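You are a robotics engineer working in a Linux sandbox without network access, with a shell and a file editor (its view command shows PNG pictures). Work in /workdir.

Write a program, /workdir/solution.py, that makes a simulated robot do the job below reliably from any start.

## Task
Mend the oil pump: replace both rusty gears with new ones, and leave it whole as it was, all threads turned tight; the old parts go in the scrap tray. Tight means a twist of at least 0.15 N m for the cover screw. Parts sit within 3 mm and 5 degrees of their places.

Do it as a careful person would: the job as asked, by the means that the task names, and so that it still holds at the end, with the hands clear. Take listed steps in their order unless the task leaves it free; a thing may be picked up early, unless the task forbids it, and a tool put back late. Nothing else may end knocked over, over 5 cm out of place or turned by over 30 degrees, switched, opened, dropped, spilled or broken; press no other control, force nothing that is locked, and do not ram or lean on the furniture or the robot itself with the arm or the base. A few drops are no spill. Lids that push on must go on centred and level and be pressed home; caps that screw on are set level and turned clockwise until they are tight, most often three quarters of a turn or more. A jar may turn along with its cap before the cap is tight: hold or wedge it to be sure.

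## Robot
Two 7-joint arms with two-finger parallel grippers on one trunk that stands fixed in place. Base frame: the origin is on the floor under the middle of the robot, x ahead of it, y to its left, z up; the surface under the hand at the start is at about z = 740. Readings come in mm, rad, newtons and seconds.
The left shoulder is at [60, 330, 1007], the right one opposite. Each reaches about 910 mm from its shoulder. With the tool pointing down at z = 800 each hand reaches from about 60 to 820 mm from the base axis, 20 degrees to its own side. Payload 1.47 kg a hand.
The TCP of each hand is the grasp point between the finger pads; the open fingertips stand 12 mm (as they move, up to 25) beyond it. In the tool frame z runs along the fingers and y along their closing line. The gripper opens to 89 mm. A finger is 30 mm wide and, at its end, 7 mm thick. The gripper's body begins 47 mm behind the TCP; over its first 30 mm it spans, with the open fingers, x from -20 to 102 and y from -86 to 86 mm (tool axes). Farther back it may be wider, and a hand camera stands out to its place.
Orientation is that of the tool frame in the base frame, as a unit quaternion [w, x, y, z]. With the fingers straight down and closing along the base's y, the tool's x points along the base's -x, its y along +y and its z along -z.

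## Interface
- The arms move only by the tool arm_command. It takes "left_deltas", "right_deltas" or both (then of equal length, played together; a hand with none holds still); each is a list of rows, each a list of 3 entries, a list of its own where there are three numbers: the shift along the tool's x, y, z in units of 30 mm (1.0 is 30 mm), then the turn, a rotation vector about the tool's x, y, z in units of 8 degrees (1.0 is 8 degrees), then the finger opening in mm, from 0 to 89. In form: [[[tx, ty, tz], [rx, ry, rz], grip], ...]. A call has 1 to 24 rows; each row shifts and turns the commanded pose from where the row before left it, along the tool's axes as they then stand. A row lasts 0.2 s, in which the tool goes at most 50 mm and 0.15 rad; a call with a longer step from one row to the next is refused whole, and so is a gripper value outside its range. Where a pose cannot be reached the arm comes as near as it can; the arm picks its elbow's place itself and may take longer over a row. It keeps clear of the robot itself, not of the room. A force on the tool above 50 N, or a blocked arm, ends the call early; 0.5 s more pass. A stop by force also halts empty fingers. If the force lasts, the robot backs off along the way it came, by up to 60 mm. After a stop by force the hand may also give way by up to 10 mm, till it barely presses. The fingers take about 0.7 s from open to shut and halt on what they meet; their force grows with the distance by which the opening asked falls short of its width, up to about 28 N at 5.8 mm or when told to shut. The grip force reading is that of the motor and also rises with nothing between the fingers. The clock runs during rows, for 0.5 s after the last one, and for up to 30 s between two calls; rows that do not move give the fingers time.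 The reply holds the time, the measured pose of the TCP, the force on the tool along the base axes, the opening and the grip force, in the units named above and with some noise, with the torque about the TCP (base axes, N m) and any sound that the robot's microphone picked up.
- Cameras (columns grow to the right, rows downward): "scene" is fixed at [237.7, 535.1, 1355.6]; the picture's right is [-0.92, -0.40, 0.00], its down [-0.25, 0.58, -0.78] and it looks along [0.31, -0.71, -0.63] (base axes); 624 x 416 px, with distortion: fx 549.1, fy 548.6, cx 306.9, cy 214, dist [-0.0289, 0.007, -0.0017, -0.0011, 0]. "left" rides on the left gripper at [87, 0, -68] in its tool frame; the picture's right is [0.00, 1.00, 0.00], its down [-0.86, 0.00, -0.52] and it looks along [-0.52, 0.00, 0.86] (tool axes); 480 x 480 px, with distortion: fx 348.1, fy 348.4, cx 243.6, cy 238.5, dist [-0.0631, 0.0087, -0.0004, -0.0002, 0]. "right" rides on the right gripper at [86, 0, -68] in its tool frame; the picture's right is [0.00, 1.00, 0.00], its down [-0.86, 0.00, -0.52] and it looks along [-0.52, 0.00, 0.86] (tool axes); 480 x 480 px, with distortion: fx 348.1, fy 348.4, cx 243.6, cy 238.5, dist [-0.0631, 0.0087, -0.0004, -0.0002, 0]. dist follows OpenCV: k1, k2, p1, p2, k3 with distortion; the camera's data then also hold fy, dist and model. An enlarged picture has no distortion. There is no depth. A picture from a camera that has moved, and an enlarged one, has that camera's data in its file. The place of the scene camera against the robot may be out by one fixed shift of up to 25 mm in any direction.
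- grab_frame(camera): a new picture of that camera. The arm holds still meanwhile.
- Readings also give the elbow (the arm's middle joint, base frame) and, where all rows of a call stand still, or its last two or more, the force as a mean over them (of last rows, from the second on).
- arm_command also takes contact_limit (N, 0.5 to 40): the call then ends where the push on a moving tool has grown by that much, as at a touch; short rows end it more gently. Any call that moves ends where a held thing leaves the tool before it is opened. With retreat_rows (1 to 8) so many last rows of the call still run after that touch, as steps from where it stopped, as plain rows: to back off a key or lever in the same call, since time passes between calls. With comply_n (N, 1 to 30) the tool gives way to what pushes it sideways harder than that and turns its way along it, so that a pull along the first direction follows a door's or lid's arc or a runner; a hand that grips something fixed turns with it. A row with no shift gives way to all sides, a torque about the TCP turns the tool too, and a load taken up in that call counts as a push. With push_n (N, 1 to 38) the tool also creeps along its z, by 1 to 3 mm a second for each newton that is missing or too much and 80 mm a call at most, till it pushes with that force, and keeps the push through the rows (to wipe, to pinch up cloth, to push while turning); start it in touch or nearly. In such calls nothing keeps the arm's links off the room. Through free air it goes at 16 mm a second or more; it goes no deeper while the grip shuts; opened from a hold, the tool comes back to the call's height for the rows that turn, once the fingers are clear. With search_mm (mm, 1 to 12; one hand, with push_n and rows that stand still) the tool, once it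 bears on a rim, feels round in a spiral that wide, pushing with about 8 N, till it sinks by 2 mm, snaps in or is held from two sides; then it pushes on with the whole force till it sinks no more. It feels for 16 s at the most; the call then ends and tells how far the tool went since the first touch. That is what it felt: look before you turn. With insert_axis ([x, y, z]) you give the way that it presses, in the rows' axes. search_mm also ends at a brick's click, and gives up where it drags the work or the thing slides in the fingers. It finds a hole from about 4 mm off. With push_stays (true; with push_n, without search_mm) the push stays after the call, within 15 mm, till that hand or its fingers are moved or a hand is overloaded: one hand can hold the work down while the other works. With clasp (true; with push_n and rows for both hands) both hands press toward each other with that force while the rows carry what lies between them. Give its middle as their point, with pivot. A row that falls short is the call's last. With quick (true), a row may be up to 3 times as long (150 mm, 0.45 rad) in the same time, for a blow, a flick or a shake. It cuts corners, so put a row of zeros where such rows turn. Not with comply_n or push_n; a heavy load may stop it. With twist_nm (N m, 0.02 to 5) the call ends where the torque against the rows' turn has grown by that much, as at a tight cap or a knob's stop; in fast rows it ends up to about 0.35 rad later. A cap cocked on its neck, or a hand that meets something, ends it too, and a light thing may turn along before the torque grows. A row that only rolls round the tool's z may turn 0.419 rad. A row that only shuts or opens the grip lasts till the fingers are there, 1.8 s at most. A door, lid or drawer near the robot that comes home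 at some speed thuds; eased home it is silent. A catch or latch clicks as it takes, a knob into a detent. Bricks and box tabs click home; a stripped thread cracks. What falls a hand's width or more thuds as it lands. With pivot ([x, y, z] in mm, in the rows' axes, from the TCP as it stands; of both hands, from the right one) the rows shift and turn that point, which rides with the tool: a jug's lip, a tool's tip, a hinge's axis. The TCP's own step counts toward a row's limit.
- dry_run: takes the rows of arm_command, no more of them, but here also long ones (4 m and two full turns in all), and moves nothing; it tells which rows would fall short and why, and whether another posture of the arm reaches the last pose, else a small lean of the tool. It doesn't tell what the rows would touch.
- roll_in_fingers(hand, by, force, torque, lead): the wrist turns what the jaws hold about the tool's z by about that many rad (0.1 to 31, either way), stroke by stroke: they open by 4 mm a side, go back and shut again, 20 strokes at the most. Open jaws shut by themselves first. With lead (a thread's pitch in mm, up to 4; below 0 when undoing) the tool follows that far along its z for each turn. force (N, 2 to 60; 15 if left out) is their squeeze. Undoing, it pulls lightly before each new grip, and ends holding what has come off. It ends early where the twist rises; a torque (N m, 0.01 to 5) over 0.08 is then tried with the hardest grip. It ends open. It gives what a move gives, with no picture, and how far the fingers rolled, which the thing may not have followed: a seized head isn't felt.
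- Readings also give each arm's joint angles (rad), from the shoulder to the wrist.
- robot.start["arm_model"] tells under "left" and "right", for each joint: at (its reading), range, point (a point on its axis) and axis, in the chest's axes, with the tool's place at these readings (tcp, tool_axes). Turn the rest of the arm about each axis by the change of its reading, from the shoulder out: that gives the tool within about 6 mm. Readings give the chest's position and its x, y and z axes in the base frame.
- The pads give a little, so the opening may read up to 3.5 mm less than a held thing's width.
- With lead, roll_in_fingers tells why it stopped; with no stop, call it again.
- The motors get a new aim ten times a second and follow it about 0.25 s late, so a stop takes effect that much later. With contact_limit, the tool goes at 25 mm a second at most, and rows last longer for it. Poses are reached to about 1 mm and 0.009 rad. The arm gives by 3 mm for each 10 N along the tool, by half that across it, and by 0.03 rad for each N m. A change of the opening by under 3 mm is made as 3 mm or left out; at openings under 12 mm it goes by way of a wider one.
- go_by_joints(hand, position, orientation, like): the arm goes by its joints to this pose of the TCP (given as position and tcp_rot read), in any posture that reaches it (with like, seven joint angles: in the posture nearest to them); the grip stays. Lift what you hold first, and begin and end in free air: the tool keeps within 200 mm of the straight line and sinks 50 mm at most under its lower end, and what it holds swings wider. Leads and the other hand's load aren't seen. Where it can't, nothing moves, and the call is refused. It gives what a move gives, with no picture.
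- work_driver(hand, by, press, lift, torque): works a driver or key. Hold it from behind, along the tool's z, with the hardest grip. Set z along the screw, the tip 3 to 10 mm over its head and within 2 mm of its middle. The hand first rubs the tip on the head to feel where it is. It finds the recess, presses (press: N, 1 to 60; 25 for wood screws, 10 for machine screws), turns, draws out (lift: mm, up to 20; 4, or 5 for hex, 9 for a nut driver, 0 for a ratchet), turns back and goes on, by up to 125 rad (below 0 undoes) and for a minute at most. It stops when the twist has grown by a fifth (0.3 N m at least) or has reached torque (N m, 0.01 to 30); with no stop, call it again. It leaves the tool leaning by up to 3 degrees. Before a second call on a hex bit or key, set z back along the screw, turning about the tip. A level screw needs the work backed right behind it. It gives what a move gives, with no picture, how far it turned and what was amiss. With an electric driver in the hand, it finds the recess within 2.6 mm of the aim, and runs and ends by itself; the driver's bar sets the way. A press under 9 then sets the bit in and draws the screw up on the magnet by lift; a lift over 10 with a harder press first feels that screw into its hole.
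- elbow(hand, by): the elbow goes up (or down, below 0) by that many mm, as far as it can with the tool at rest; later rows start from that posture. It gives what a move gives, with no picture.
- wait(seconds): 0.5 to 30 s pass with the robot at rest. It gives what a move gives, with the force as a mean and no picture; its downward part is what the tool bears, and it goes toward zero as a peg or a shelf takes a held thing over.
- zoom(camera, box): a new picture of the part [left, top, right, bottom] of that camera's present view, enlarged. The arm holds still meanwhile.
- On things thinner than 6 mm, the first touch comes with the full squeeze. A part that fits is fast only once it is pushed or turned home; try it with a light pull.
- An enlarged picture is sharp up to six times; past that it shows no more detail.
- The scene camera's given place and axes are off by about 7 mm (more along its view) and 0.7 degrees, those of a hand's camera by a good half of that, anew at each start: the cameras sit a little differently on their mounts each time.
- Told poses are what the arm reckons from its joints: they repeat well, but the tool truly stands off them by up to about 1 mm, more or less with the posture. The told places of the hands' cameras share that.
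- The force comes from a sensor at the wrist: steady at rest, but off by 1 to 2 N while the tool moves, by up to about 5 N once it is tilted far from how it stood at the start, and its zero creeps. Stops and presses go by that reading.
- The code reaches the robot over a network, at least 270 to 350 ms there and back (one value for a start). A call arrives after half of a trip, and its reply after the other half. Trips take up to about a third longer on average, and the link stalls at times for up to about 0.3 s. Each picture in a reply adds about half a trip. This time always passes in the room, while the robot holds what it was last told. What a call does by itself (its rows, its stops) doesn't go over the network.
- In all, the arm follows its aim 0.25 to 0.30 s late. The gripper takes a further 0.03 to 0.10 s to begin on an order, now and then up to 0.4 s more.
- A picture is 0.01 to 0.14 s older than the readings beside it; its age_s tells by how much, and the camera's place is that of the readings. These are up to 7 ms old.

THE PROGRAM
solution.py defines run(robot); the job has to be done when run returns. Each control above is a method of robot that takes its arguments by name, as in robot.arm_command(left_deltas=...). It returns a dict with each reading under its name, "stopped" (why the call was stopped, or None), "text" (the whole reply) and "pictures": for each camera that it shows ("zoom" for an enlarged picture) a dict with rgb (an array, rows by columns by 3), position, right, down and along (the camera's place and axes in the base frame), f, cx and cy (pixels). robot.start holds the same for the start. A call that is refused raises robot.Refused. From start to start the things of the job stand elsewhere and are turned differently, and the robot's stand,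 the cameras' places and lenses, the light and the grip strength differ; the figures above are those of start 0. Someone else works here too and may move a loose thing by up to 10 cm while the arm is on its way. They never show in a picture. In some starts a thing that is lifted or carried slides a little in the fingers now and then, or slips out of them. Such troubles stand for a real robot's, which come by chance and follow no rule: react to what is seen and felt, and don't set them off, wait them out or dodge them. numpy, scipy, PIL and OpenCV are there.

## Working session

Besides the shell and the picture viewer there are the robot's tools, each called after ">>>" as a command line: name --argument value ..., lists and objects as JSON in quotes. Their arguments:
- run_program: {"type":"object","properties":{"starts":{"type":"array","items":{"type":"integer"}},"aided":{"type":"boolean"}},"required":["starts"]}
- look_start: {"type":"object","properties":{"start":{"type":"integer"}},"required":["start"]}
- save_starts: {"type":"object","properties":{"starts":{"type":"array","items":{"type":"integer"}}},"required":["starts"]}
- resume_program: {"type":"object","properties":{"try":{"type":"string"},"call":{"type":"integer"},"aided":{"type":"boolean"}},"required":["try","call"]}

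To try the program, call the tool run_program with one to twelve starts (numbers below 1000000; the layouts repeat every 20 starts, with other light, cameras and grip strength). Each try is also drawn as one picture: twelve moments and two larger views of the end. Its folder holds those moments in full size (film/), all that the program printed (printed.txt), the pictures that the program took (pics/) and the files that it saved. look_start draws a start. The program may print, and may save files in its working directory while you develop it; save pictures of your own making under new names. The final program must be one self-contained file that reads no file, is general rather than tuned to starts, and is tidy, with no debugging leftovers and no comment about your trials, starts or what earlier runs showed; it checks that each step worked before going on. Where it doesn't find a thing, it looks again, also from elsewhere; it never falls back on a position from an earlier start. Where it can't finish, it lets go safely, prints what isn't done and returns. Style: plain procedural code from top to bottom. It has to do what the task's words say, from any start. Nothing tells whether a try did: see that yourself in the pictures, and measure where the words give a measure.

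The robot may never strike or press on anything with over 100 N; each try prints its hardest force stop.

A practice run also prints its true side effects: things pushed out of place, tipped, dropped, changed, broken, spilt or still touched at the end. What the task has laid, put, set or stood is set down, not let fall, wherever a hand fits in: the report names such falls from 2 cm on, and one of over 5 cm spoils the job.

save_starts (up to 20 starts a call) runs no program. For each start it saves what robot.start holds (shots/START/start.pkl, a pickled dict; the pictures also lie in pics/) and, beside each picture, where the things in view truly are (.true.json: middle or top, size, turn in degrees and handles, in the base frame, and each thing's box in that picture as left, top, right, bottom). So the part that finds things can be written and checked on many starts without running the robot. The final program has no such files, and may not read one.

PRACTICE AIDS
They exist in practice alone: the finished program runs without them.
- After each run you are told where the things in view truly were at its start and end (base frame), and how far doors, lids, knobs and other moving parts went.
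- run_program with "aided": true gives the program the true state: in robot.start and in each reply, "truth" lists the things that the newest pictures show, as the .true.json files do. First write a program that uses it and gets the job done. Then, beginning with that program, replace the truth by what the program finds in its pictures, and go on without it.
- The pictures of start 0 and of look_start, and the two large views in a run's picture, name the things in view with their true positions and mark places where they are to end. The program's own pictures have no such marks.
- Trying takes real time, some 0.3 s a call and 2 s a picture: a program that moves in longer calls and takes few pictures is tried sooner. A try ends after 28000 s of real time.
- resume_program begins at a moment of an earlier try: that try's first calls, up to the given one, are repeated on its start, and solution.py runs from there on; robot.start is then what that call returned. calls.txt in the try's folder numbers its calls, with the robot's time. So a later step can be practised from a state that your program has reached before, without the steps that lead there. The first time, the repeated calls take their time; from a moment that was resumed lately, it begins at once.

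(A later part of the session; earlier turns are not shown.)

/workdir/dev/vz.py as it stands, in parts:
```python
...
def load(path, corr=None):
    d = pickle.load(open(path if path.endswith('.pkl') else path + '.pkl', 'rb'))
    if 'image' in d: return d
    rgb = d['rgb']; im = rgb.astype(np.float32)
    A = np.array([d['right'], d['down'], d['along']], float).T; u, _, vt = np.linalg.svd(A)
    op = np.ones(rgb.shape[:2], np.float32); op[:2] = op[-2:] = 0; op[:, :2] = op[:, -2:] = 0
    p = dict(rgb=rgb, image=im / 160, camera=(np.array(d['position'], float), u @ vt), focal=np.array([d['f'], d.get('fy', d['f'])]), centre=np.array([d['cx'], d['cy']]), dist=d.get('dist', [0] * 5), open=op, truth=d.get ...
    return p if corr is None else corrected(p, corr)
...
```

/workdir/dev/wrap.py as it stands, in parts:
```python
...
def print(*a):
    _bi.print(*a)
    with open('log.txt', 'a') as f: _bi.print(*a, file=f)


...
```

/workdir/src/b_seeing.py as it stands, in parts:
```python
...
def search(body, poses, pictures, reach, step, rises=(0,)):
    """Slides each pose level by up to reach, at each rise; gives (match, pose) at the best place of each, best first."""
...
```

```bash
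cd /workdir && python3 - <<'E'
import re,glob
for rd in sorted(glob.glob('runs/0[34]*_start*')):
    try: L=open(rd+'/moves.txt').read().split('\n')
    except: continue
    out={}
    for l in L:
        m=re.search(r'#(\d+) (\w+) .* j \[([-\d, ]+)\]',l)
        if not m: continue
        j=[int(x) for x in m.group(3).split(',')]; h=m.group(2)
        o=out.setdefault(h,[999,-999,999,-999,0,0,0]); o[0]=min(o[0],j[0]); o[1]=max(o[1],j[0]); o[2]=min(o[2],j[2]); o[3]=max(o[3],j[2]); o[4]+=abs(j[2])>90; o[5]+=j[1]>0; o[6]+=1
    if any(o[4] or o[0]<-100 or o[1]>130 for o in out.values()): print(rd[5:],out)
E
grep -n "right" runs/041_start126/moves.txt | python3 -c "
import sys,re
prev=None
for l in sys.stdin:
    m=re.search(r'#(\d+) (\w+) (\w+) rows (\d+) .* p (\[[^]]*\]) roll ([\d.]+) lean ([\d.]+).* j \[([-\d, ]+)\]',l)
    if not m or m.group(2)!='right': continue
    j=[int(x) for x in m.group(8).split(',')]
    if prev and (abs(j[2]-prev[2])>15 or abs(j[0]-prev[0])>25): print(m.group(1),m.group(3),m.group(4),m.group(5),m.group(6),m.group(7),prev,'->',j)
    prev=j
" | tail -40; python3 -c "
import pickle,numpy as np
s=pickle.load(open('shots/0/start.pkl','rb'))
for h in ('left','right'):
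    print(h,s['arm_model'][h])
"
```

```text
032_start43 {'left': [-171, 58, -39, 175, 313, 16, 333], 'right': [-20, 69, -61, 32, 0, 41, 46]}
032_start52 {'left': [7, 175, -169, -14, 365, 54, 391], 'right': [-14, 74, -39, 24, 0, 13, 16]}
032_start54 {'left': [-164, 25, -9, 173, 493, 100, 519], 'right': [-14, 83, -32, 36, 0, 96, 101]}
032_start56 {'right': [-165, 75, -48, 174, 180, 184, 392], 'left': [-7, 78, -45, 20, 0, 12, 15]}
033_start61 {'left': [-1, 175, -170, 18, 41, 218, 263], 'right': [-8, 64, -56, 18, 0, 17, 21]}
034_start81 {'left': [-170, 63, -50, 175, 300, 15, 317], 'right': [-13, 58, -44, 28, 0, 34, 38]}
034_start88 {'right': [-170, 61, -41, 171, 112, 185, 301], 'left': [-20, 94, -63, 35, 0, 83, 104]}
039_start95 {'left': [-173, 59, -62, 175, 382, 34, 399], 'right': [-54, 92, -53, 57, 0, 122, 128]}
041_start126 {'right': [-17, 176, -161, 38, 71, 190, 268], 'left': [-15, 52, -34, 32, 0, 35, 38]}
136 arm_ 22 [651.2, -26.3, 900.0] 93.5 0.3 [7, 49, 36, 64, -27, 76, -141] -> [29, 44, -4, 65, 3, 72, 85]
137 arm_ 10 [651.4, -26.2, 900.8] 333.2 0.3 [29, 44, -4, 65, 3, 72, 85] -> [7, 49, 36, 64, -27, 76, -140]
138 arm_ 22 [651.2, -26.0, 900.7] 93.4 0.2 [7, 49, 36, 64, -27, 76, -140] -> [29, 44, -3, 65, 2, 72, 85]
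139 arm_ 10 [651.1, -26.0, 901.4] 333.2 0.2 [29, 44, -3, 65, 2, 72, 85] -> [6, 49, 37, 64, -28, 76, -140]
140 arm_ 22 [651.3, -26.1, 901.4] 93.5 0.3 [6, 49, 37, 64, -28, 76, -140] -> [29, 44, -3, 65, 2, 72, 86]
141 arm_ 10 [651.4, -26.1, 902.3] 333.3 0.3 [29, 44, -3, 65, 2, 72, 86] -> [6, 49, 37, 63, -28, 76, -140]
142 arm_ 22 [651.1, -26.0, 902.3] 93.4 0.3 [6, 49, 37, 63, -28, 76, -140] -> [28, 44, -2, 65, 1, 72, 86]
143 arm_ 5 [651.1, -26.3, 902.7] 213.1 0.2 [28, 44, -2, 65, 1, 72, 86] -> [17, 45, 18, 64, -13, 73, -27]
144 arm_ 17 [651.3, -26.1, 902.7] 93.5 0.3 [17, 45, 18, 64, -13, 73, -27] -> [29, 44, -3, 64, 2, 72, 85]
146 arm_ 12 [651.3, -25.9, 903.2] 333.1 0.5 [32, 44, -8, 65, 6, 72, 114] -> [6, 49, 38, 63, -29, 76, -140]
148 elbo 0 [650.9, -26.3, 913.8] 333.2 0.3 [6, 49, 38, 63, -29, 78, -140] -> [20, 44, 13, 63, -10, 74, -149]
149 arm_ 24 [651.1, -26.1, 928.0] 156.2 0.4 [20, 44, 13, 63, -10, 74, -149] -> [37, 44, -17, 61, 12, 76, 18]
161 arm_ 10 [651.0, -115.9, 899.2] 340.6 0.2 [35, 36, -20, 80, 13, 66, 72] -> [4, 36, 21, 80, -14, 66, -153]
162 arm_ 22 [650.9, -115.5, 899.2] 100.3 0.3 [4, 36, 21, 80, -14, 66, -153] -> [34, 36, -19, 80, 12, 67, 73]
163 arm_ 10 [650.7, -115.9, 900.0] 340.6 0.3 [34, 36, -19, 80, 12, 67, 73] -> [4, 36, 23, 80, -14, 66, -153]
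164 arm_ 22 [651.0, -116.0, 903.1] 100.4 0.2 [4, 36, 23, 80, -14, 66, -153] -> [33, 36, -18, 80, 12, 67, 73]
172 arm_ 10 [650.3, -116.0, 904.1] 336.9 0.4 [33, 36, -18, 80, 11, 67, 77] -> [1, 37, 26, 80, -16, 67, -148]
173 arm_ 22 [650.6, -116.0, 904.1] 96.9 0.3 [1, 37, 26, 80, -16, 67, -148] -> [32, 35, -16, 80, 10, 66, 78]
174 arm_ 10 [650.5, -116.1, 904.9] 336.8 0.3 [32, 35, -16, 80, 10, 66, 78] -> [2, 37, 25, 79, -15, 68, -148]
175 arm_ 22 [650.8, -116.6, 905.0] 96.8 0.2 [2, 37, 25, 79, -15, 68, -148] -> [30, 35, -14, 80, 9, 66, 78]
176 arm_ 10 [650.5, -115.5, 905.7] 336.7 0.3 [30, 35, -14, 80, 9, 66, 78] -> [1, 37, 27, 79, -17, 68, -147]
177 arm_ 22 [650.7, -116.1, 905.7] 96.8 0.1 [1, 37, 27, 79, -17, 68, -147] -> [31, 35, -15, 80, 9, 67, 78]
178 arm_ 10 [650.4, -116.0, 906.4] 336.5 0.4 [31, 35, -15, 80, 9, 67, 78] -> [1, 36, 26, 79, -16, 68, -148]
179 arm_ 22 [650.9, -116.3, 906.4] 96.7 0.1 [1, 36, 26, 79, -16, 68, -148] -> [30, 35, -14, 80, 9, 67, 78]
180 arm_ 10 [650.4, -115.8, 907.3] 336.7 0.3 [30, 35, -14, 80, 9, 67, 78] -> [1, 37, 27, 79, -17, 68, -147]
181 arm_ 22 [651.0, -116.1, 907.2] 96.9 0.2 [1, 37, 27, 79, -17, 68, -147] -> [29, 35, -13, 80, 8, 67, 79]
182 arm_ 10 [650.4, -115.6, 908.1] 336.8 0.4 [29, 35, -13, 80, 8, 67, 79] -> [0, 37, 28, 79, -17, 68, -147]
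183 arm_ 22 [651.1, -116.4, 908.2] 96.7 0.3 [0, 37, 28, 79, -17, 68, -147] -> [28, 34, -12, 80, 8, 67, 79]
184 arm_ 8 [650.3, -115.3, 908.6] 276.3 0.2 [28, 34, -12, 80, 8, 67, 79] -> [7, 35, 17, 79, -11, 67, -90]
185 arm_ 20 [651.2, -116.7, 908.5] 96.9 0.3 [7, 35, 17, 79, -11, 67, -90] -> [28, 34, -12, 79, 8, 67, 79]
187 arm_ 12 [650.7, -115.2, 909.0] 336.7 0.3 [32, 35, -17, 79, 11, 67, 107] -> [0, 37, 28, 78, -18, 69, -147]
189 arm_ 24 [650.9, -116.6, 943.4] 156.8 0.3 [0, 37, 29, 78, -18, 70, -147] -> [20, 32, -1, 76, 1, 71, 23]
245 arm_ 20 [279.1, -399.2, 1079.2] 327.4 0.3 [39, 32, 1, 89, -1, 59, 70] -> [32, -59, -26, 136, -22, 99, -116]
292 arm_ 14 [731.6, -347.3, 830.2] 331.5 0.1 [37, -60, -28, 135, -24, 101, -112] -> [152, -59, -132, 65, -42, 72, -133]
293 elbo 0 [731.7, -346.4, 831.0] 331.5 0.1 [152, -59, -132, 65, -42, 72, -133] -> [166, -51, -160, 67, -17, 65, -143]
301 elbo 0 [732.8, -346.8, 836.1] 331.3 0.3 [156, -55, -141, 66, -33, 69, -136] -> [167, -50, -161, 67, -16, 65, -144]
302 arm_ 12 [650.0, -56.6, 864.7] 242.7 0.3 [167, -50, -161, 67, -16, 65, -144] -> [173, -54, -127, 72, -43, 74, -42]
334 arm_ 24 [534.8, -260.9, 876.9] 99.4 0.1 [175, -45, -140, 79, -30, 67, -63] -> [147, -11, -137, 122, -10, 50, 88]
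343 arm_ 12 [650.6, -71.0, 850.4] 66.4 0.7 [141, -15, -139, 134, -17, 36, 136] -> [171, -52, -129, 77, -41, 69, 134]
354 arm_ 8 [567.3, 67.2, 819.2] 94.5 0.4 [174, -49, -135, 76, -34, 69, 131] -> [175, -80, -93, 75, -80, 89, 118]
left {'at': [1.05645, -0.40684, -0.37821, 1.99997, -0.14608, 1.52472, -2.42671], 'range': [[-3.05433, 3.05433], [-2.02458, 2.05949], [-3.05433, 3.05433], [-0.05236, 3.15905], [-3.05433, 3.05433], [-1.65806, 3.10669], [-3.05433, 3.05433]], 'point': [[60.0, 330.0, 0.0], [60.0, 330.0, 0.0], [3.0, 430.9, 269.1], [41.9, 401.4, 288.4], [310.7, 183.7, 348.6], [310.7, 183.7, 348.6], [368.0, 134.0, 251.4]], 'axis': [[0.0, 0.0, -1.0], [0.8706, 0.492, 0.0], [0.1946, -0.3444, -0.9184], [0.6422, 0.7525, -0.1461], [-0.7551, 0.6538, 0.0479], [0.6545, 0.756, -0.0008], [0.0019, -0.0006, 1.0]], 'slides': [False, False, False, False, False, False, False], 'tcp': [367.7, 134.1, 101.6], 'tool_axes': [[-1.0, -0.0013, 0.0019], [-0.0013, 1.0, 0.0006], [-0.0019, 0.0006, -1.0]]}
right {'at': [1.1034, -0.54699, -0.43302, 2.11743, -0.22078, 1.52943, -2.40506], 'range': [[-3.05433, 3.05433], [-2.02458, 2.05949], [-3.05433, 3.05433], [-0.05236, 3.15905], [-3.05433, 3.05433], [-1.65806, 3.10669], [-3.05433, 3.05433]], 'point': [[60.0, -330.0, 0.0], [60.0, -330.0, 0.0], [-8.7, -466.1, 250.2], [29.3, -439.7, 275.0], [296.5, -220.3, 336.7], [296.5, -220.3, 336.7], [352.9, -169.2, 239.7]], 'axis': [[0.0, 0.0, 1.0], [-0.8928, 0.4505, 0.0], [-0.2343, -0.4644, 0.8541], [-0.6489, 0.7289, 0.2183], [0.7402, 0.6711, -0.0406], [-0.6717, 0.7408, -0.0006], [0.0009, 0.0, -1.0]], 'slides': [False, False, False, False, False, False, False], 'tcp': [353.0, -169.2, 89.9], 'tool_axes': [[-1.0, 0.0001, -0.0009], [0.0001, 1.0, 0.0], [0.0009, 0.0, -1.0]]}
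```

```bash
cd /workdir && wc -l src/*.py && cat src/e_motion.py
```

```text
  166 src/a_geometry.py
  155 src/b_seeing.py
   81 src/c_models.py
  138 src/d_finding.py
  277 src/e_motion.py
  520 src/f_handling.py
  393 src/g_job.py
 1730 total


# ---------------------------------------------------------------- the robot

SHOULDERS = {'left': np.array([60.0, 330.0, 1007.0]), 'right': np.array([60.0, -330.0, 1007.0])}
OUTWARD = {'left': 1, 'right': -1}
HANDS = tuple(SHOULDERS)
DOWN = np.diag([-1.0, 1.0, -1.0])

state = {}    # the robot, its latest reply, the hand in use and what that hand holds
things = {}   # name: pose, for all that is known and not in the hand
fitted = {}   # name: pose in the pump's frame, for the parts that sit in the pump


class Mishap(Exception):
    """A step did not come out as it should; the message says what was seen or felt."""


def kind_of(name):
    return 'gear' if name.startswith(('old gear', 'new gear')) else name


def call(control, **arguments):
    reply = getattr(state['robot'], control)(**arguments)
    if 'time_s' in reply:
        state.update(reply=reply, at_rest=control == 'wait')
    return reply


def reading(name, hand=None):
    return np.array(state['reply'][f"{hand or state['hand']}_{name}"], float)


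def tool(hand=None):
    return reading('position', hand), Rotation.from_quat(np.roll(reading('tcp_rot', hand), -1)).as_matrix()


def come_to_rest():
    if not state['at_rest']:
        call('wait', seconds=0.5)


def hand_pose(position, yaw, pitch=0):
    """A tool that points down; a pitch above zero lifts the side with the camera."""
    return np.array(position, float), turn('z', yaw) @ turn('y', pitch) @ DOWN


def rolled_pose(hand, position, roll):
    """The same with the yaw counted from the arm's own direction."""
    return hand_pose(position, heading(position - SHOULDERS[hand]) + roll)


def arm_state(hand, pose):
    """The reach that the arm has to spare at this pose, and the wrist's roll, which cannot pass 0 or 360."""
    x, y, z = local(pose, SHOULDERS[hand]) + [0, 0, 247]
    return 638 - np.hypot(np.hypot(x, y) - 76, z), heading([x, y]) % 360


def wrist_bend(hand, pose):
    """About how far the tool is bent from the forearm; at zero the wrist flips over and loses much of its reach."""
    x, y, z = local(pose, SHOULDERS[hand]) + [0, 0, 247]
    span = np.hypot(np.hypot(x, y) - 76, z)
    inner = np.arccos(np.clip((351 ** 2 + span ** 2 - 298 ** 2) / (2 * 351 * span), -1, 1))
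    return 77 + np.degrees(np.arcsin(z / span) - inner)


def within_reach(hand, pose, spare=4):
    """The pose, drawn level toward the shoulder as far as needed."""
    inward = at_height(SHOULDERS[hand] - pose[0], 0)
    for _ in range(6):
        pose = pose[0] + max(0, spare - arm_state(hand, pose)[0]) * inward / length(inward), pose[1]
    return pose


def reaching(point, hands=HANDS):
    """The hands that can work straight down on this point."""
    return [hand for hand in hands if arm_state(hand, hand_pose(at_height(point, TABLE + 150), 0))[0] > 4]


def stance(pose, roll):
    """Six numbers that a move can blend: the position, the yaw as the wrist counts it, and the lean."""
    quaternion = Rotation.from_matrix(pose[1] @ DOWN).as_quat()
    yaw = 2 * heading([quaternion[3], quaternion[2]])
    about = heading(pose[0] - SHOULDERS[state['hand']]) + roll
    return np.r_[pose[0], about + wrap(yaw - about), spin_of(turn('z', -yaw) @ pose[1] @ DOWN)[:2]]


def stances(goal):
    """The stance of the hand in use, now and at the goal."""
    roll = 180 + OUTWARD[state['hand']] * np.degrees(reading('joint angles')[6])
    return stance(tool(), roll), stance(goal, arm_state(state['hand'], goal)[1])


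def line(start, end, step=40):
    """The poses of the rows from one stance to another."""
    change = end - start
    count = max(1, int(np.ceil(max(length(change[:3]) / step, (abs(change[3]) + length(change[4:])) / 8.2))))
    blends = [start + change * (i + 1) / count for i in range(count)]
    return [(blend[:3], turn('z', blend[3]) @ spin([*blend[4:], 0]) @ DOWN) for blend in blends]


def row(shift=(0, 0, 0), rotation=(0, 0, 0), opening=None):
    return [[float(mm) / 30 for mm in shift], [float(degrees) / 8 for degrees in rotation],
            float(state['opening'] if opening is None else opening)]


def rows_through(poses):
    steps = [relative(a, b) for a, b in zip([tool()] + poses, poses)]
    return [row(shift, spin_of(rotation)) for shift, rotation in steps]


def play(rows, **limits):
    """Runs rows on the hand in use; gives the reason if they were stopped."""
    for first in range(0, len(rows), 24):
        stopped = call('arm_command', **{state['hand'] + '_deltas': rows[first:first + 24]}, **limits)['stopped']
        if state['held'] and (reading('width') < state['width'] - 6 or 'left the tool' in (stopped or '')):
            name, state['held'] = state['held'], None
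            things[name] = compose(tool(), state['hold'])
            state['astray'].add(name)
            raise Mishap(f'the {name} has left the fingers')
        if stopped:
            return stopped
    return None


def move(goal, step=40, **limits):
    """Goes straight to the goal; gives the reason if it was stopped."""
    start, end = stances(goal)
    end[3] = start[3] + wrap(end[3] - start[3])
    return play(rows_through(line(start, end, step)), **limits)


def set_opening(opening):
    state['opening'] = opening
    play([row()])


def moving_bulks(pose, opening):
    bulks = [(hand_bulk(int(opening)), pose)]
    return bulks + [(BULKS[kind_of(state['held'])], compose(pose, state['hold']))] if state['held'] else bulks


def room(bulks, ignore=()):
    """The least distance from these bodies to the known things."""
    return min([gap(bulk, (BULKS[kind_of(name)], pose)) for bulk in bulks for name, pose in things.items()
                if name not in ignore], default=np.inf)


def lowest(bulks):
    return min(corners_of(*bulk)[:, 2].min() for bulk in bulks)


def raise_elbow():
    """Rolling the wrist lets the elbow drift aside, which brings the shoulder near its limit."""
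    if abs(reading('joint angles')[2]) > 0.5:
        call('elbow', hand=state['hand'], by=250)


def travel(goal, opening=None):
    """Goes up, over and down to the goal at the lowest clear height; empty fingers take the opening on the way."""
    hand = state['hand']
    raise_elbow()
    start, end = stances(goal)
    widths = [state['width']] if state['held'] else {state['opening'], opening or state['opening']}
    for height in np.arange(min(start[2], end[2]), 1120, 12):
        corners = [start] + [np.r_[ends[:2], max(ends[2], height), ends[3:]] for ends in (start, end)] + [end]
        rise, over, fall = ([within_reach(hand, pose, 2) for pose in line(a, b)] for a, b in zip(corners, corners[1:]))
        sweep = (moving_bulks(pose, width) for pose in line(corners[1], corners[2], 25) + rise[-1:] for width in widths)
        if all(lowest(bulks) > TABLE + 12 and room(bulks) > 16 for bulks in sweep):
            break
    rise = rise + rise[-1:] if corners[1][2] > start[2] + 1 else []
    fall = over[-1:] + fall if corners[2][2] > end[2] + 1 else []
    rows = rows_through(rise + over + fall)
    if opening is not None:
        state['opening'] = opening
        rows[len(rise):] = [[shift, rotation, float(opening)] for shift, rotation, _ in rows[len(rise):]]
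    stopped = play(rows)
    shift, rotation = relative(tool(), goal)
    if stopped or length(shift) > 8 or length(spin_of(rotation)) > 4:
        state['failed'].append(goal)
        raise Mishap(f'the {hand} hand did not get to its goal ({stopped or "it fell short"})')
    raise_elbow()


def park():
    outward = OUTWARD[state['hand']]
    travel(hand_pose([280, 400 * outward, 1080], 50 * outward), 60)


def use(hand):
    """One hand works at a time while the other waits aside."""
    if hand != state['hand']:
        park()
        state.update(hand=hand, opening=60)


def ease(hand, pose, opening, ignore=()):
    """How comfortable this pose is for the hand, by room, reach and turning; None where it will not do."""
    spare, roll = arm_state(hand, pose)
    spare = min(spare, arm_state(hand, raised(pose, 55))[0])
    bulks, lean = moving_bulks(pose, opening), 180 - tilt_of(pose)
    if spare < 3 or not 20 < roll < 340 or wrist_bend(hand, pose) < 10 or lowest(bulks[:1]) < TABLE + lean / 10:
        return None
    if any(length(pose[0][:2] - failed[0][:2]) < 15 and length(spin_of(pose[1].T @ failed[1])) < 12 for failed in state['failed']):
        return None
    free = room(bulks, ignore)
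    if free < max(0.5, 2 - state['tries'] / 2):
        return None
    effort = abs(roll - arm_state(hand, tool(hand))[1]) / 90 + lean / 8 + 3 * (hand != state['hand'])
    return min(free, 18) + min(spare, 30) / 5 - effort


def easiest(hands, poses, opening, ignore=()):
    """The best pair of hand and pose, or None."""
    scored = [(ease(hand, pose, opening, ignore), hand, pose) for hand in hands for pose in poses]
    best = max((entry for entry in scored if entry[0] is not None), key=lambda entry: entry[0], default=None)
    return best and best[1:]


# ---------------------------------------------------------------- looking

def axes_of(data):
    return Rotation.from_matrix(np.array([data['right'], data['down'], data['along']], float).T).as_matrix()


def lens_of(data):
    return dict(focal=np.array([data['f'], data.get('fy', data['f'])]), centre=np.array([data['cx'], data['cy']]),
                dist=data.get('dist', np.zeros(5)), frame=len(data['rgb']))


def picture_from(hand, data):
    """A hand camera's picture with its corrected place, and with the fingers left out."""
    mount = state['mounts'][hand]
    pose = reading('position', hand), axes_of(data) @ mount[1].T
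    image = data['rgb'].astype(np.float32) / 160
    picture = dict(lens_of(data), image=image, tool=pose, camera=compose(pose, mount),
                   open=np.pad(np.ones(image.shape[:2], np.float32)[2:-2, 2:-2], 2))
    fingers = [placed(pose, solid) for solid in hand_solids(reading('width', hand))[:6]]
    return without(corrected(picture, state['corrections'][hand]), fingers, 2)


def look(points=None):
    """A picture by the hand in use, enlarged round the points if there are any."""
    hand = state['hand']
    come_to_rest()
    if points is None:
        return picture_from(hand, call('grab_frame', camera=hand)['pictures'][hand])
    view = dict(state['lenses'][hand], camera=compose(tool(), state['mounts'][hand]))
    pixels, frame = to_pixels(corrected(view, state['corrections'][hand]), points), view['frame']
    half = int(np.clip(np.ptp(pixels, axis=0).max() / 2 + 8, frame / 12, frame / 2))
    x, y = (int(np.clip(middle, half, frame - half)) for middle in (pixels.min(0) + pixels.max(0)) / 2)
    return picture_from(hand, call('zoom', camera=hand, box=[x - half, y - half, x + half, y + half])['pictures']['zoom'])


def around(point, radius):
    return point + radius * np.vstack([np.eye(3), -np.eye(3)])


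def apart_from(picture, names, margin=3):
    """The picture with these things left out."""
    return without(picture, [placed(things[name], solid) for name in names for solid in BULKS[kind_of(name)]['solids']], margin)


def past_load(picture):
    """The picture with what the hand holds left out."""
    if not state['held']:
        return picture
    kind, pose = kind_of(state['held']), compose(picture['tool'], state['hold'])
    return without(picture, [placed(pose, solid) for solid in BULKS[kind]['solids']], 4)


def among_things(picture, name):
    """The picture made ready for seeing one thing: other gears are left out, and the rest hide what is behind them."""
    others = [other for other in things if other != name and other not in state['astray']]
    gears = [other for other in others if kind_of(other) == 'gear']
    screens = [(BULKS[other], things[other]) for other in others if other not in gears]
    return dict(apart_from(past_load(picture), gears, 1), screens=screens)
```

```bash
cd /workdir && cat src/a_geometry.py && cat dev/build.py && cat dev/wrap.py
```

```text
import functools
import itertools

import cv2
import numpy as np
from scipy import ndimage
from scipy.optimize import least_squares
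from scipy.spatial import ConvexHull
from scipy.spatial.transform import Rotation

TABLE = 740.0
UP = np.array([0.0, 0.0, 1.0])


# ---------------------------------------------------------------- geometry

def turn(axis, degrees):
    """Rotation matrix about 'x', 'y' or 'z'."""
    return Rotation.from_euler(axis, degrees, degrees=True).as_matrix()


def spin(vector):
    """Rotation matrix of a rotation vector in degrees."""
    return Rotation.from_rotvec(vector, degrees=True).as_matrix()


def spin_of(matrix):
    return Rotation.from_matrix(matrix).as_rotvec(degrees=True)


def wrap(angle, period=360.0):
    return (angle + period / 2) % period - period / 2


def heading(vector):
    return np.degrees(np.arctan2(vector[1], vector[0]))


def length(vector):
    return float(np.linalg.norm(vector))


def at_height(point, z):
    return np.array([point[0], point[1], z], float)


def flat_pose(x, y, z, yaw):
    """A pose is a pair of position and rotation matrix."""
    return np.array([x, y, z], float), turn('z', yaw)


def placed(pose, points):
    return np.asarray(points, float) @ pose[1].T + pose[0]


def local(pose, points):
    return (np.asarray(points, float) - pose[0]) @ pose[1]


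def compose(a, b):
    return placed(a, b[0]), a[1] @ b[1]


def relative(a, b):
    return local(a, b[0]), a[1].T @ b[1]


def inverse(pose):
    return -pose[0] @ pose[1], pose[1].T


def raised(pose, height):
    return pose[0] + UP * height, pose[1]


def tilt_of(pose):
    return np.degrees(np.arccos(np.clip(pose[1][2, 2], -1, 1)))


def yaw_of(pose):
    return heading(pose[1][:, 0])


# ---------------------------------------------------------------- shapes

def circle(radius, x=0.0, y=0.0, corners=24):
    angles = np.arange(corners) * 2 * np.pi / corners
    return np.c_[x + radius * np.cos(angles), y + radius * np.sin(angles)]


def mirrored(*quarter):
    return np.array([(x * i, y * j) for x, y in quarter for i in (1, -1) for j in (1, -1)], float)


def box(xs, ys, zs):
    return np.array([(x, y, z) for x in xs for y in ys for z in zs], float)


def prism(outline, low, high):
    return np.vstack([np.c_[outline, np.full(len(outline), z)] for z in (low, high)])


def lathe(*rings, x=0.0):
    """A round solid from its (radius, height) rings."""
    return np.vstack([np.c_[circle(radius, x), np.full(24, z)] for radius, z in rings])


def bore(radius, x, z):
    """A flat lens that stands for the rim of a hole."""
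    return np.vstack([lathe((radius, z + 0.05), x=x), [x, 0, z + 0.6], [x, 0, z - 0.6]])


def shape(solids, spacing, above=-np.inf):
    """Convex solids, with their face planes and with sample points along their edges."""
    planes, samples = [], []
    for corners in solids:
        hull = ConvexHull(corners)
        planes.append(np.unique(hull.equations.round(5), axis=0))
        for face, others in enumerate(hull.neighbors):
            for k, other in enumerate(others):
                first, second = hull.equations[face, :3], hull.equations[other, :3]
                if other < face or first @ second > 0.9999:
                    continue
                a, b = corners[np.delete(hull.simplices[face], k)]
                count = int(np.ceil(length(b - a) / spacing))
                points = [a + (b - a) * (i + 0.5) / count for i in range(count)]
                samples += [[point, (b - a) / count, first, second] for point in points if point[2] > above]
    points, steps, first, second = np.array(samples).transpose(1, 0, 2)
    return dict(solids=solids, planes=planes, points=points, steps=steps, first=first, second=second)


def corners_of(body, pose):
    return placed(pose, np.vstack(body['solids']))


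def distances(body, pose, points):
    """From each point to the body; too small rather than too large, and below zero inside."""
    points = local(pose, points)
    return np.min([(points @ planes[:, :3].T + planes[:, 3]).max(1) for planes in body['planes']], axis=0)


def gap(one, other):
    """The distance between two pairs of body and pose."""
    return min(distances(*a, placed(b[1], b[0]['points'])).min() for a, b in ((one, other), (other, one)))


def in_sight(body, points, eye, margin=-0.02):
    """Which of the points the body, grown by the margin, leaves open to the eye; all in the body's frame."""
    clear = np.ones(len(points), bool)
    for planes in body['planes']:
        near, far = points @ planes[:, :3].T + planes[:, 3] - margin, planes[:, :3] @ eye + planes[:, 3]
        crossing = near / np.where(near == far, 1e-9, near - far)
        enters = np.where(far < near, crossing, 0).max(1).clip(0)
        leaves = np.where(far >= near, crossing, 1).min(1)
        clear &= enters >= leaves
    return clear


def seen_edges(body, pose, eye):
    """Indices of the edge samples that show from the eye, as outline or as a sharp crease."""
    eye = local(pose, eye)
    rays = eye - body['points']
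    first, second = (body['first'] * rays).sum(1) > 0, (body['second'] * rays).sum(1) > 0
    sharp = (body['first'] * body['second']).sum(1) < 0.75
    index = np.flatnonzero((first != second) | (first & second & sharp))
    return index[in_sight(body, body['points'][index], eye)]
"""build.py final | dev [resume=path/ck.pkl] [stop=N] [halt=0] [patch=code]"""
import sys, glob, base64, zlib
src = ''.join(open(f).read() for f in sorted(glob.glob('/workdir/src/*.py')))
if sys.argv[1] == 'dev':
    o = dict(a.split('=', 1) for a in sys.argv[2:])
    cfg = 'HALT_ON_FAIL = %s\n' % o.get('halt', '1')
    if 'resume' in o: cfg += 'RESUME = %r\n' % base64.b64encode(zlib.compress(open(o['resume'], 'rb').read())).decode()
    if 'inject' in o: cfg += 'INJECT = %s\n' % o['inject']
    if 'fake' in o: cfg += "FAKE = {8: ['key', 'key block'], 15: ['tray'], 20: ['cover'], 24: ['key block']}\n"
    if 'seed' in o: cfg += 'SEED = %s\n' % o['seed']
    if 'near' in o: cfg += 'NEAR = %s\n' % o['near']
    if 'stop' in o: cfg += 'STOP_AFTER = %s\n' % o['stop']
    src += open('/workdir/dev/wrap.py').read().replace('#CONFIG', cfg).replace('#PATCH', o.get('patch', ''))
    if 'extra' in o: src += open(o['extra']).read()
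    if 'exp' in o: src += open(o['exp']).read() + '\ndef _run(robot):\n    begin(robot)\n    state.update(tries=0, failed=[])\n    experiment()\n'
open('/workdir/solution.py', 'w').write(src)
compile(src, 'solution.py', 'exec'); print(len(src.split('\n')), 'lines')


# ================================================================ DEV WRAPPER (not part of the final program)
import pickle as _pk, time as _tm, os as _os, traceback as _tb, base64 as _b64, zlib as _zl
np.set_printoptions(suppress=True, linewidth=220, precision=1)
_D = dict(n=0, pics=0, step=0, t0=_tm.time(), truth=None)
RESUME = None
STOP_AFTER = None
INJECT = 0
FAKE = None
SEED = 0
NEAR = 0.7
#CONFIG


import builtins as _bi
def _log(*a):
    with open('log.txt', 'a') as f: _bi.print('%6.1f #%d' % (state['reply']['time_s'], _D['n']), *a, file=f)


def print(*a):
    _bi.print(*a)
    with open('log.txt', 'a') as f: _bi.print(*a, file=f)


def _ps(p):
    return '%s yaw %.1f tilt %.1f' % (np.round(p[0], 1).tolist(), yaw_of(p), tilt_of(p))


def _tr(names):
    return [(t['name'], t['centre'], t['yaw'], t['tilt']) for t in _D['truth'] or [] if 'centre' in t and any(n in t['name'] for n in names)]


_call = call
def call(control, **a):
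    r = _call(control, **a)
    _D['n'] += 1
    if r.get('truth'): _D['truth'] = r['truth']
    if control in ('arm_command', 'wait', 'elbow'):
        h = state['hand']; rows = a.get(h + '_deltas', [])
        lim = {k: v for k, v in a.items() if not k.endswith('deltas')}
        extra = [l for l in r['text'].split('\n') if not l.startswith(('left_', 'right_', 'chest', 'time_s', 'stopped')) and 'joints allow' not in l]
        with open('moves.txt', 'a') as f:
            f.write('%6.1f #%d %s %s rows %d %s p %s roll %.1f lean %.1f F %s T %s w %.1f gf %.0f j %s bend %.0f | %s | %s\n' % (
                r['time_s'], _D['n'], h, control[:4], len(rows), lim or '', r[h + '_position'], arm_state(h, tool())[1], 180 - tilt_of(tool()),
                r[h + '_ft_force'], r[h + '_wrist_torque'], r[h + '_width'], r[h + '_gripper_force'], np.degrees(r[h + '_joint angles']).round().astype(int).tolist(), wrist_bend(h, tool()), (r['stopped'] or '')[:110], ' '.join(extra)[:200]))
        if any('sound' in l or 'heard' in l for l in extra): _log('   SOUND', ' '.join(extra)[:200])
        if r['stopped'] and 'as much as was asked' not in r['stopped']: _log('   STOP', r['stopped'][:200])
    return r


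def _overlay(p, items):
    im = (p['image'] * 160 * (0.6 + 0.4 * p['open'][..., None])).clip(0, 255).astype(np.uint8)
    im = cv2.resize(im, None, fx=1.5, fy=1.5, interpolation=cv2.INTER_CUBIC)
    for body, pose in items:
        i = seen_edges(body, pose, p['camera'][0])
        a, b = [(to_pixels(p, placed(pose, body['points'][i] + s * body['steps'][i])) + 0.5) * 1.5 - 0.5 for s in (-0.2, 0.2)]
        for q, r in zip(a, b): cv2.line(im, tuple(int(x) for x in q * 16), tuple(int(x) for x in r * 16), (0, 255, 0), 1, cv2.LINE_AA, 4)
    return im[..., ::-1]


def _dump(tag, body, pose, pictures, share):
    for p in pictures[-2:]:
        cv2.imwrite('f%03d_%s_%02d.jpg' % (p.get('id', 0), tag.replace(' ', ''), share * 100), _overlay(p, [(body, pose)]))


_look = look
def look(points=None):
    p = _look(points)
    _D['pics'] += 1; p['id'] = _D['pics']
    _pk.dump(dict(p, image=(p['image'] * 160).round().astype(np.uint8), open=p['open'].astype(np.uint8), truth=_D['truth'], things=dict(things), fitted=dict(fitted),
                  held=state['held'], hold=state.get('hold')), open('p%03d.pkl' % p['id'], 'wb'))
    return p


def _name(body):
    return next((k for k, v in globals().items() if v is body), '?')


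_fit = fit
def fit(body, arrange, spreads, reaches, numbers=None):
    n, s = _fit(body, arrange, spreads, reaches, numbers)
    _D.setdefault('fits', []).append((s, body, *arrange(n), n))
    return n, s


def _spy(name, truths=()):
    f = globals()[name]
    def g(*a, **k):
        outer = _D.get('fits', []); _D['fits'] = []; t = _tm.time()
        try:
            return f(*a, **k)
        finally:
            fits = _D['fits']; _D['fits'] = outer
            if fits:
                s, body, pose, pics, n = max(fits, key=lambda x: x[0]) if name != 'camera_error' else fits[-1]
                _log('  ', name, a[0] if isinstance(a[0], str) else '', _name(body), 'pic', [p.get('id') for p in pics], 'share %.2f' % s, _ps(pose), 'n', np.round(n, 2).tolist() if name in ('measure_hold', 'camera_error') else '',
                     [(round(tilt_of(x[2])), round(float(x[0]), 2)) for x in fits] if name == 'match_resting' and len(fits) > 1 else '', '%.1fs' % (_tm.time() - t))
                if _D['truth']:
                    near = sorted(_tr(['']), key=lambda t: length(np.array(t[1]) - pose[0]))[:2]
                    _log('        truth', near)
                _dump(_name(body), body, pose, pics, s)
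    globals()[name] = g


for _n in ('measure_pump', 'measure_hold', 'measure_loose', 'match_resting', 'match_tumbled', 'match_key', 'discover', 'camera_error', 'seated_gear', 'sight_screw', 'put_in'):
    _spy(_n)


def _trace(name, show):
    if name not in globals(): return
    f = globals()[name]
    def g(*a, **k):
        r = f(*a, **k)
        if show(r, *a): _log('  ', name, show(r, *a))
        return r
    globals()[name] = g


_trace('take', lambda r, name, c: '%s by %s opening %d w %.1f lean %.0f hold %s' % (name, c[0], c[2], state['width'], 180 - tilt_of(c[1]), np.round(state['hold'][0], 1)))
_trace('drag_clear', lambda r, n: n)
_trace('measure_loose', lambda r, n, *a: '%s %s' % (n, r) if not r else '')
_trace('note_place', lambda r, n, p: '%s %s fitted %s' % (n, _ps(things[n]), n in fitted))
_trace('rest_on', lambda r, goal: 'at %s dz %.1f lean %.0f' % (np.round(goal[0]), tool()[0][2] - goal[0][2], 180 - tilt_of(goal)))
_trace('next_bite', lambda r, *a: '%s %s F %s T %.2f' % (r, np.round(tool()[0], 1), reading('ft_force'), twist_felt()))
_trace('sight_screw', lambda r, *a: 'rise %.1f roll %.0f hold %s' % (r[0], arm_state(state['hand'], r[1])[1], np.round(state['hold'][0], 1)))
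_trace('snug', lambda r: '%s T %.2f roll %.0f w %.1f' % (r, twist_felt(), arm_state(state['hand'], tool())[1], reading('width')))
_unwind = unwind
def unwind():
    t, r, w, n = twist_felt(), arm_state(state['hand'], tool())[1], reading('width'), _D['n']; _unwind()
    if n != _D['n']: _log('   unwind from %.2f roll %.1f w %.1f to %.2f roll %.1f calls %d' % (t, r, w, twist_felt(), arm_state(state['hand'], tool())[1], _D['n'] - n))
_press_home = press_home
def press_home(goal, *a):
    n = _D['n']
    try: _press_home(goal, *a)
    finally: _log('   press_home', state['held'], 'calls', _D['n'] - n, 'off', np.round(tool()[0] - goal[0], 1), 'tip', np.round(compose(tool(), state['hold'])[0] - compose(goal, state['hold'])[0], 1), 'lean %.1f' % (180 - tilt_of(goal)), 'F', reading('ft_force'))


import sys as _sys
_play = play
def play(rows, **limits):
    if _D.get('armed') and state['held'] and _sys._getframe(1).f_code.co_name == 'travel' and len(rows) > 3:
        rng = _D.setdefault('rng', np.random.default_rng(int(abs(state['reply']['left_position'][0]) * 10) + SEED))
        pose, ds = tool(), []
        for t, w, g in rows:
            ds.append(length((pose[0] - things['pump'][0])[:2])); pose = compose(pose, (np.array(t) * 30, spin(np.array(w) * 8)))
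        ks = [k for k, d in enumerate(ds) if d < 75 and k > 0]
        k = rng.choice(ks) if ks and rng.random() < NEAR else rng.integers(1, len(rows))
        k = min(k, 18); _D['armed'] = False
        _log('   INJECT', state['held'], 'row', k, 'of', len(rows), 'd %.0f' % ds[k])
        w = state['width'] + 12
        rows = rows[:k] + [[t, r, float(w)] for t, r, g in (rows + [row(), row()])[k:k + 3]] + [row()] * 3
    return _play(rows, **limits)


def _save(tag):
    keep = {k: v for k, v in state.items() if k not in ('robot', 'first looks', 'reply') and (k != 'overview' or _D['step'] < 6)}
    _pk.dump((keep, dict(things), dict(fitted), {k: _D[k] for k in ('n', 'pics', 'step')}), open('ck_%s.pkl' % tag, 'wb'))


class _Halt(BaseException): pass


def _fake(names):
    rng = np.random.default_rng(int(abs(state['robot'].start['left_position'][0]) * 10) + 31 * _D['step'] + SEED)
    for _ in range(100):
        a, r, yaw = rng.uniform(0, 6.28), rng.uniform(40, 100), rng.uniform(-25, 25)
        new = {n: nudged(things[n], [r * np.cos(a), r * np.sin(a), yaw]) for n in names}
        if all(room([(BULKS[kind_of(n)], p)], names) > 20 and reaching(p[0], [state['worker']] if n != 'tray' else HANDS) for n, p in new.items()):
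            things.update(new); _log('   FAKE', names, round(r)); return


_attempt = attempt
def attempt(step, *a):
    if RESUME and _D['step'] < _D['from']:
        _D['step'] += 1
        return True
    if STOP_AFTER is not None and _D['step'] > STOP_AFTER: raise _Halt()
    _save('%02d' % _D['step'])
    _log('== step', _D['step'], step.__name__, a, 'real %.0f' % (_tm.time() - _D['t0']))
    _D['armed'] = INJECT and _D['step'] > 5 and np.random.default_rng(int(abs(state['robot'].start['left_position'][0]) * 10) + 977 * _D['step'] + SEED).random() < INJECT
    if FAKE and _D['step'] in FAKE: _fake(FAKE[_D['step']])
    ok = _attempt(step, *a)
    if not ok and HALT_ON_FAIL: raise _Halt()
    _D['step'] += 1
    return ok


_begin = begin
def begin(robot):
    if not RESUME: return _begin(robot)
    keep, th, ft, d = _pk.loads(_zl.decompress(_b64.b64decode(RESUME)))
    state.update(keep, robot=robot, reply=robot.start); things.update(th); fitted.update(ft)
    _D.update(n=d['n'], pics=d['pics'] + 100); _D['from'] = d['step']
    call('wait', seconds=0.5)
    #PATCH


_run = run
def run(robot):
    try:
        _run(robot)
    except _Halt:
        print('HALT')
    except Exception:
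        print(_tb.format_exc())
    _save('end')
    _log('END real %.0f' % (_tm.time() - _D['t0']))
```

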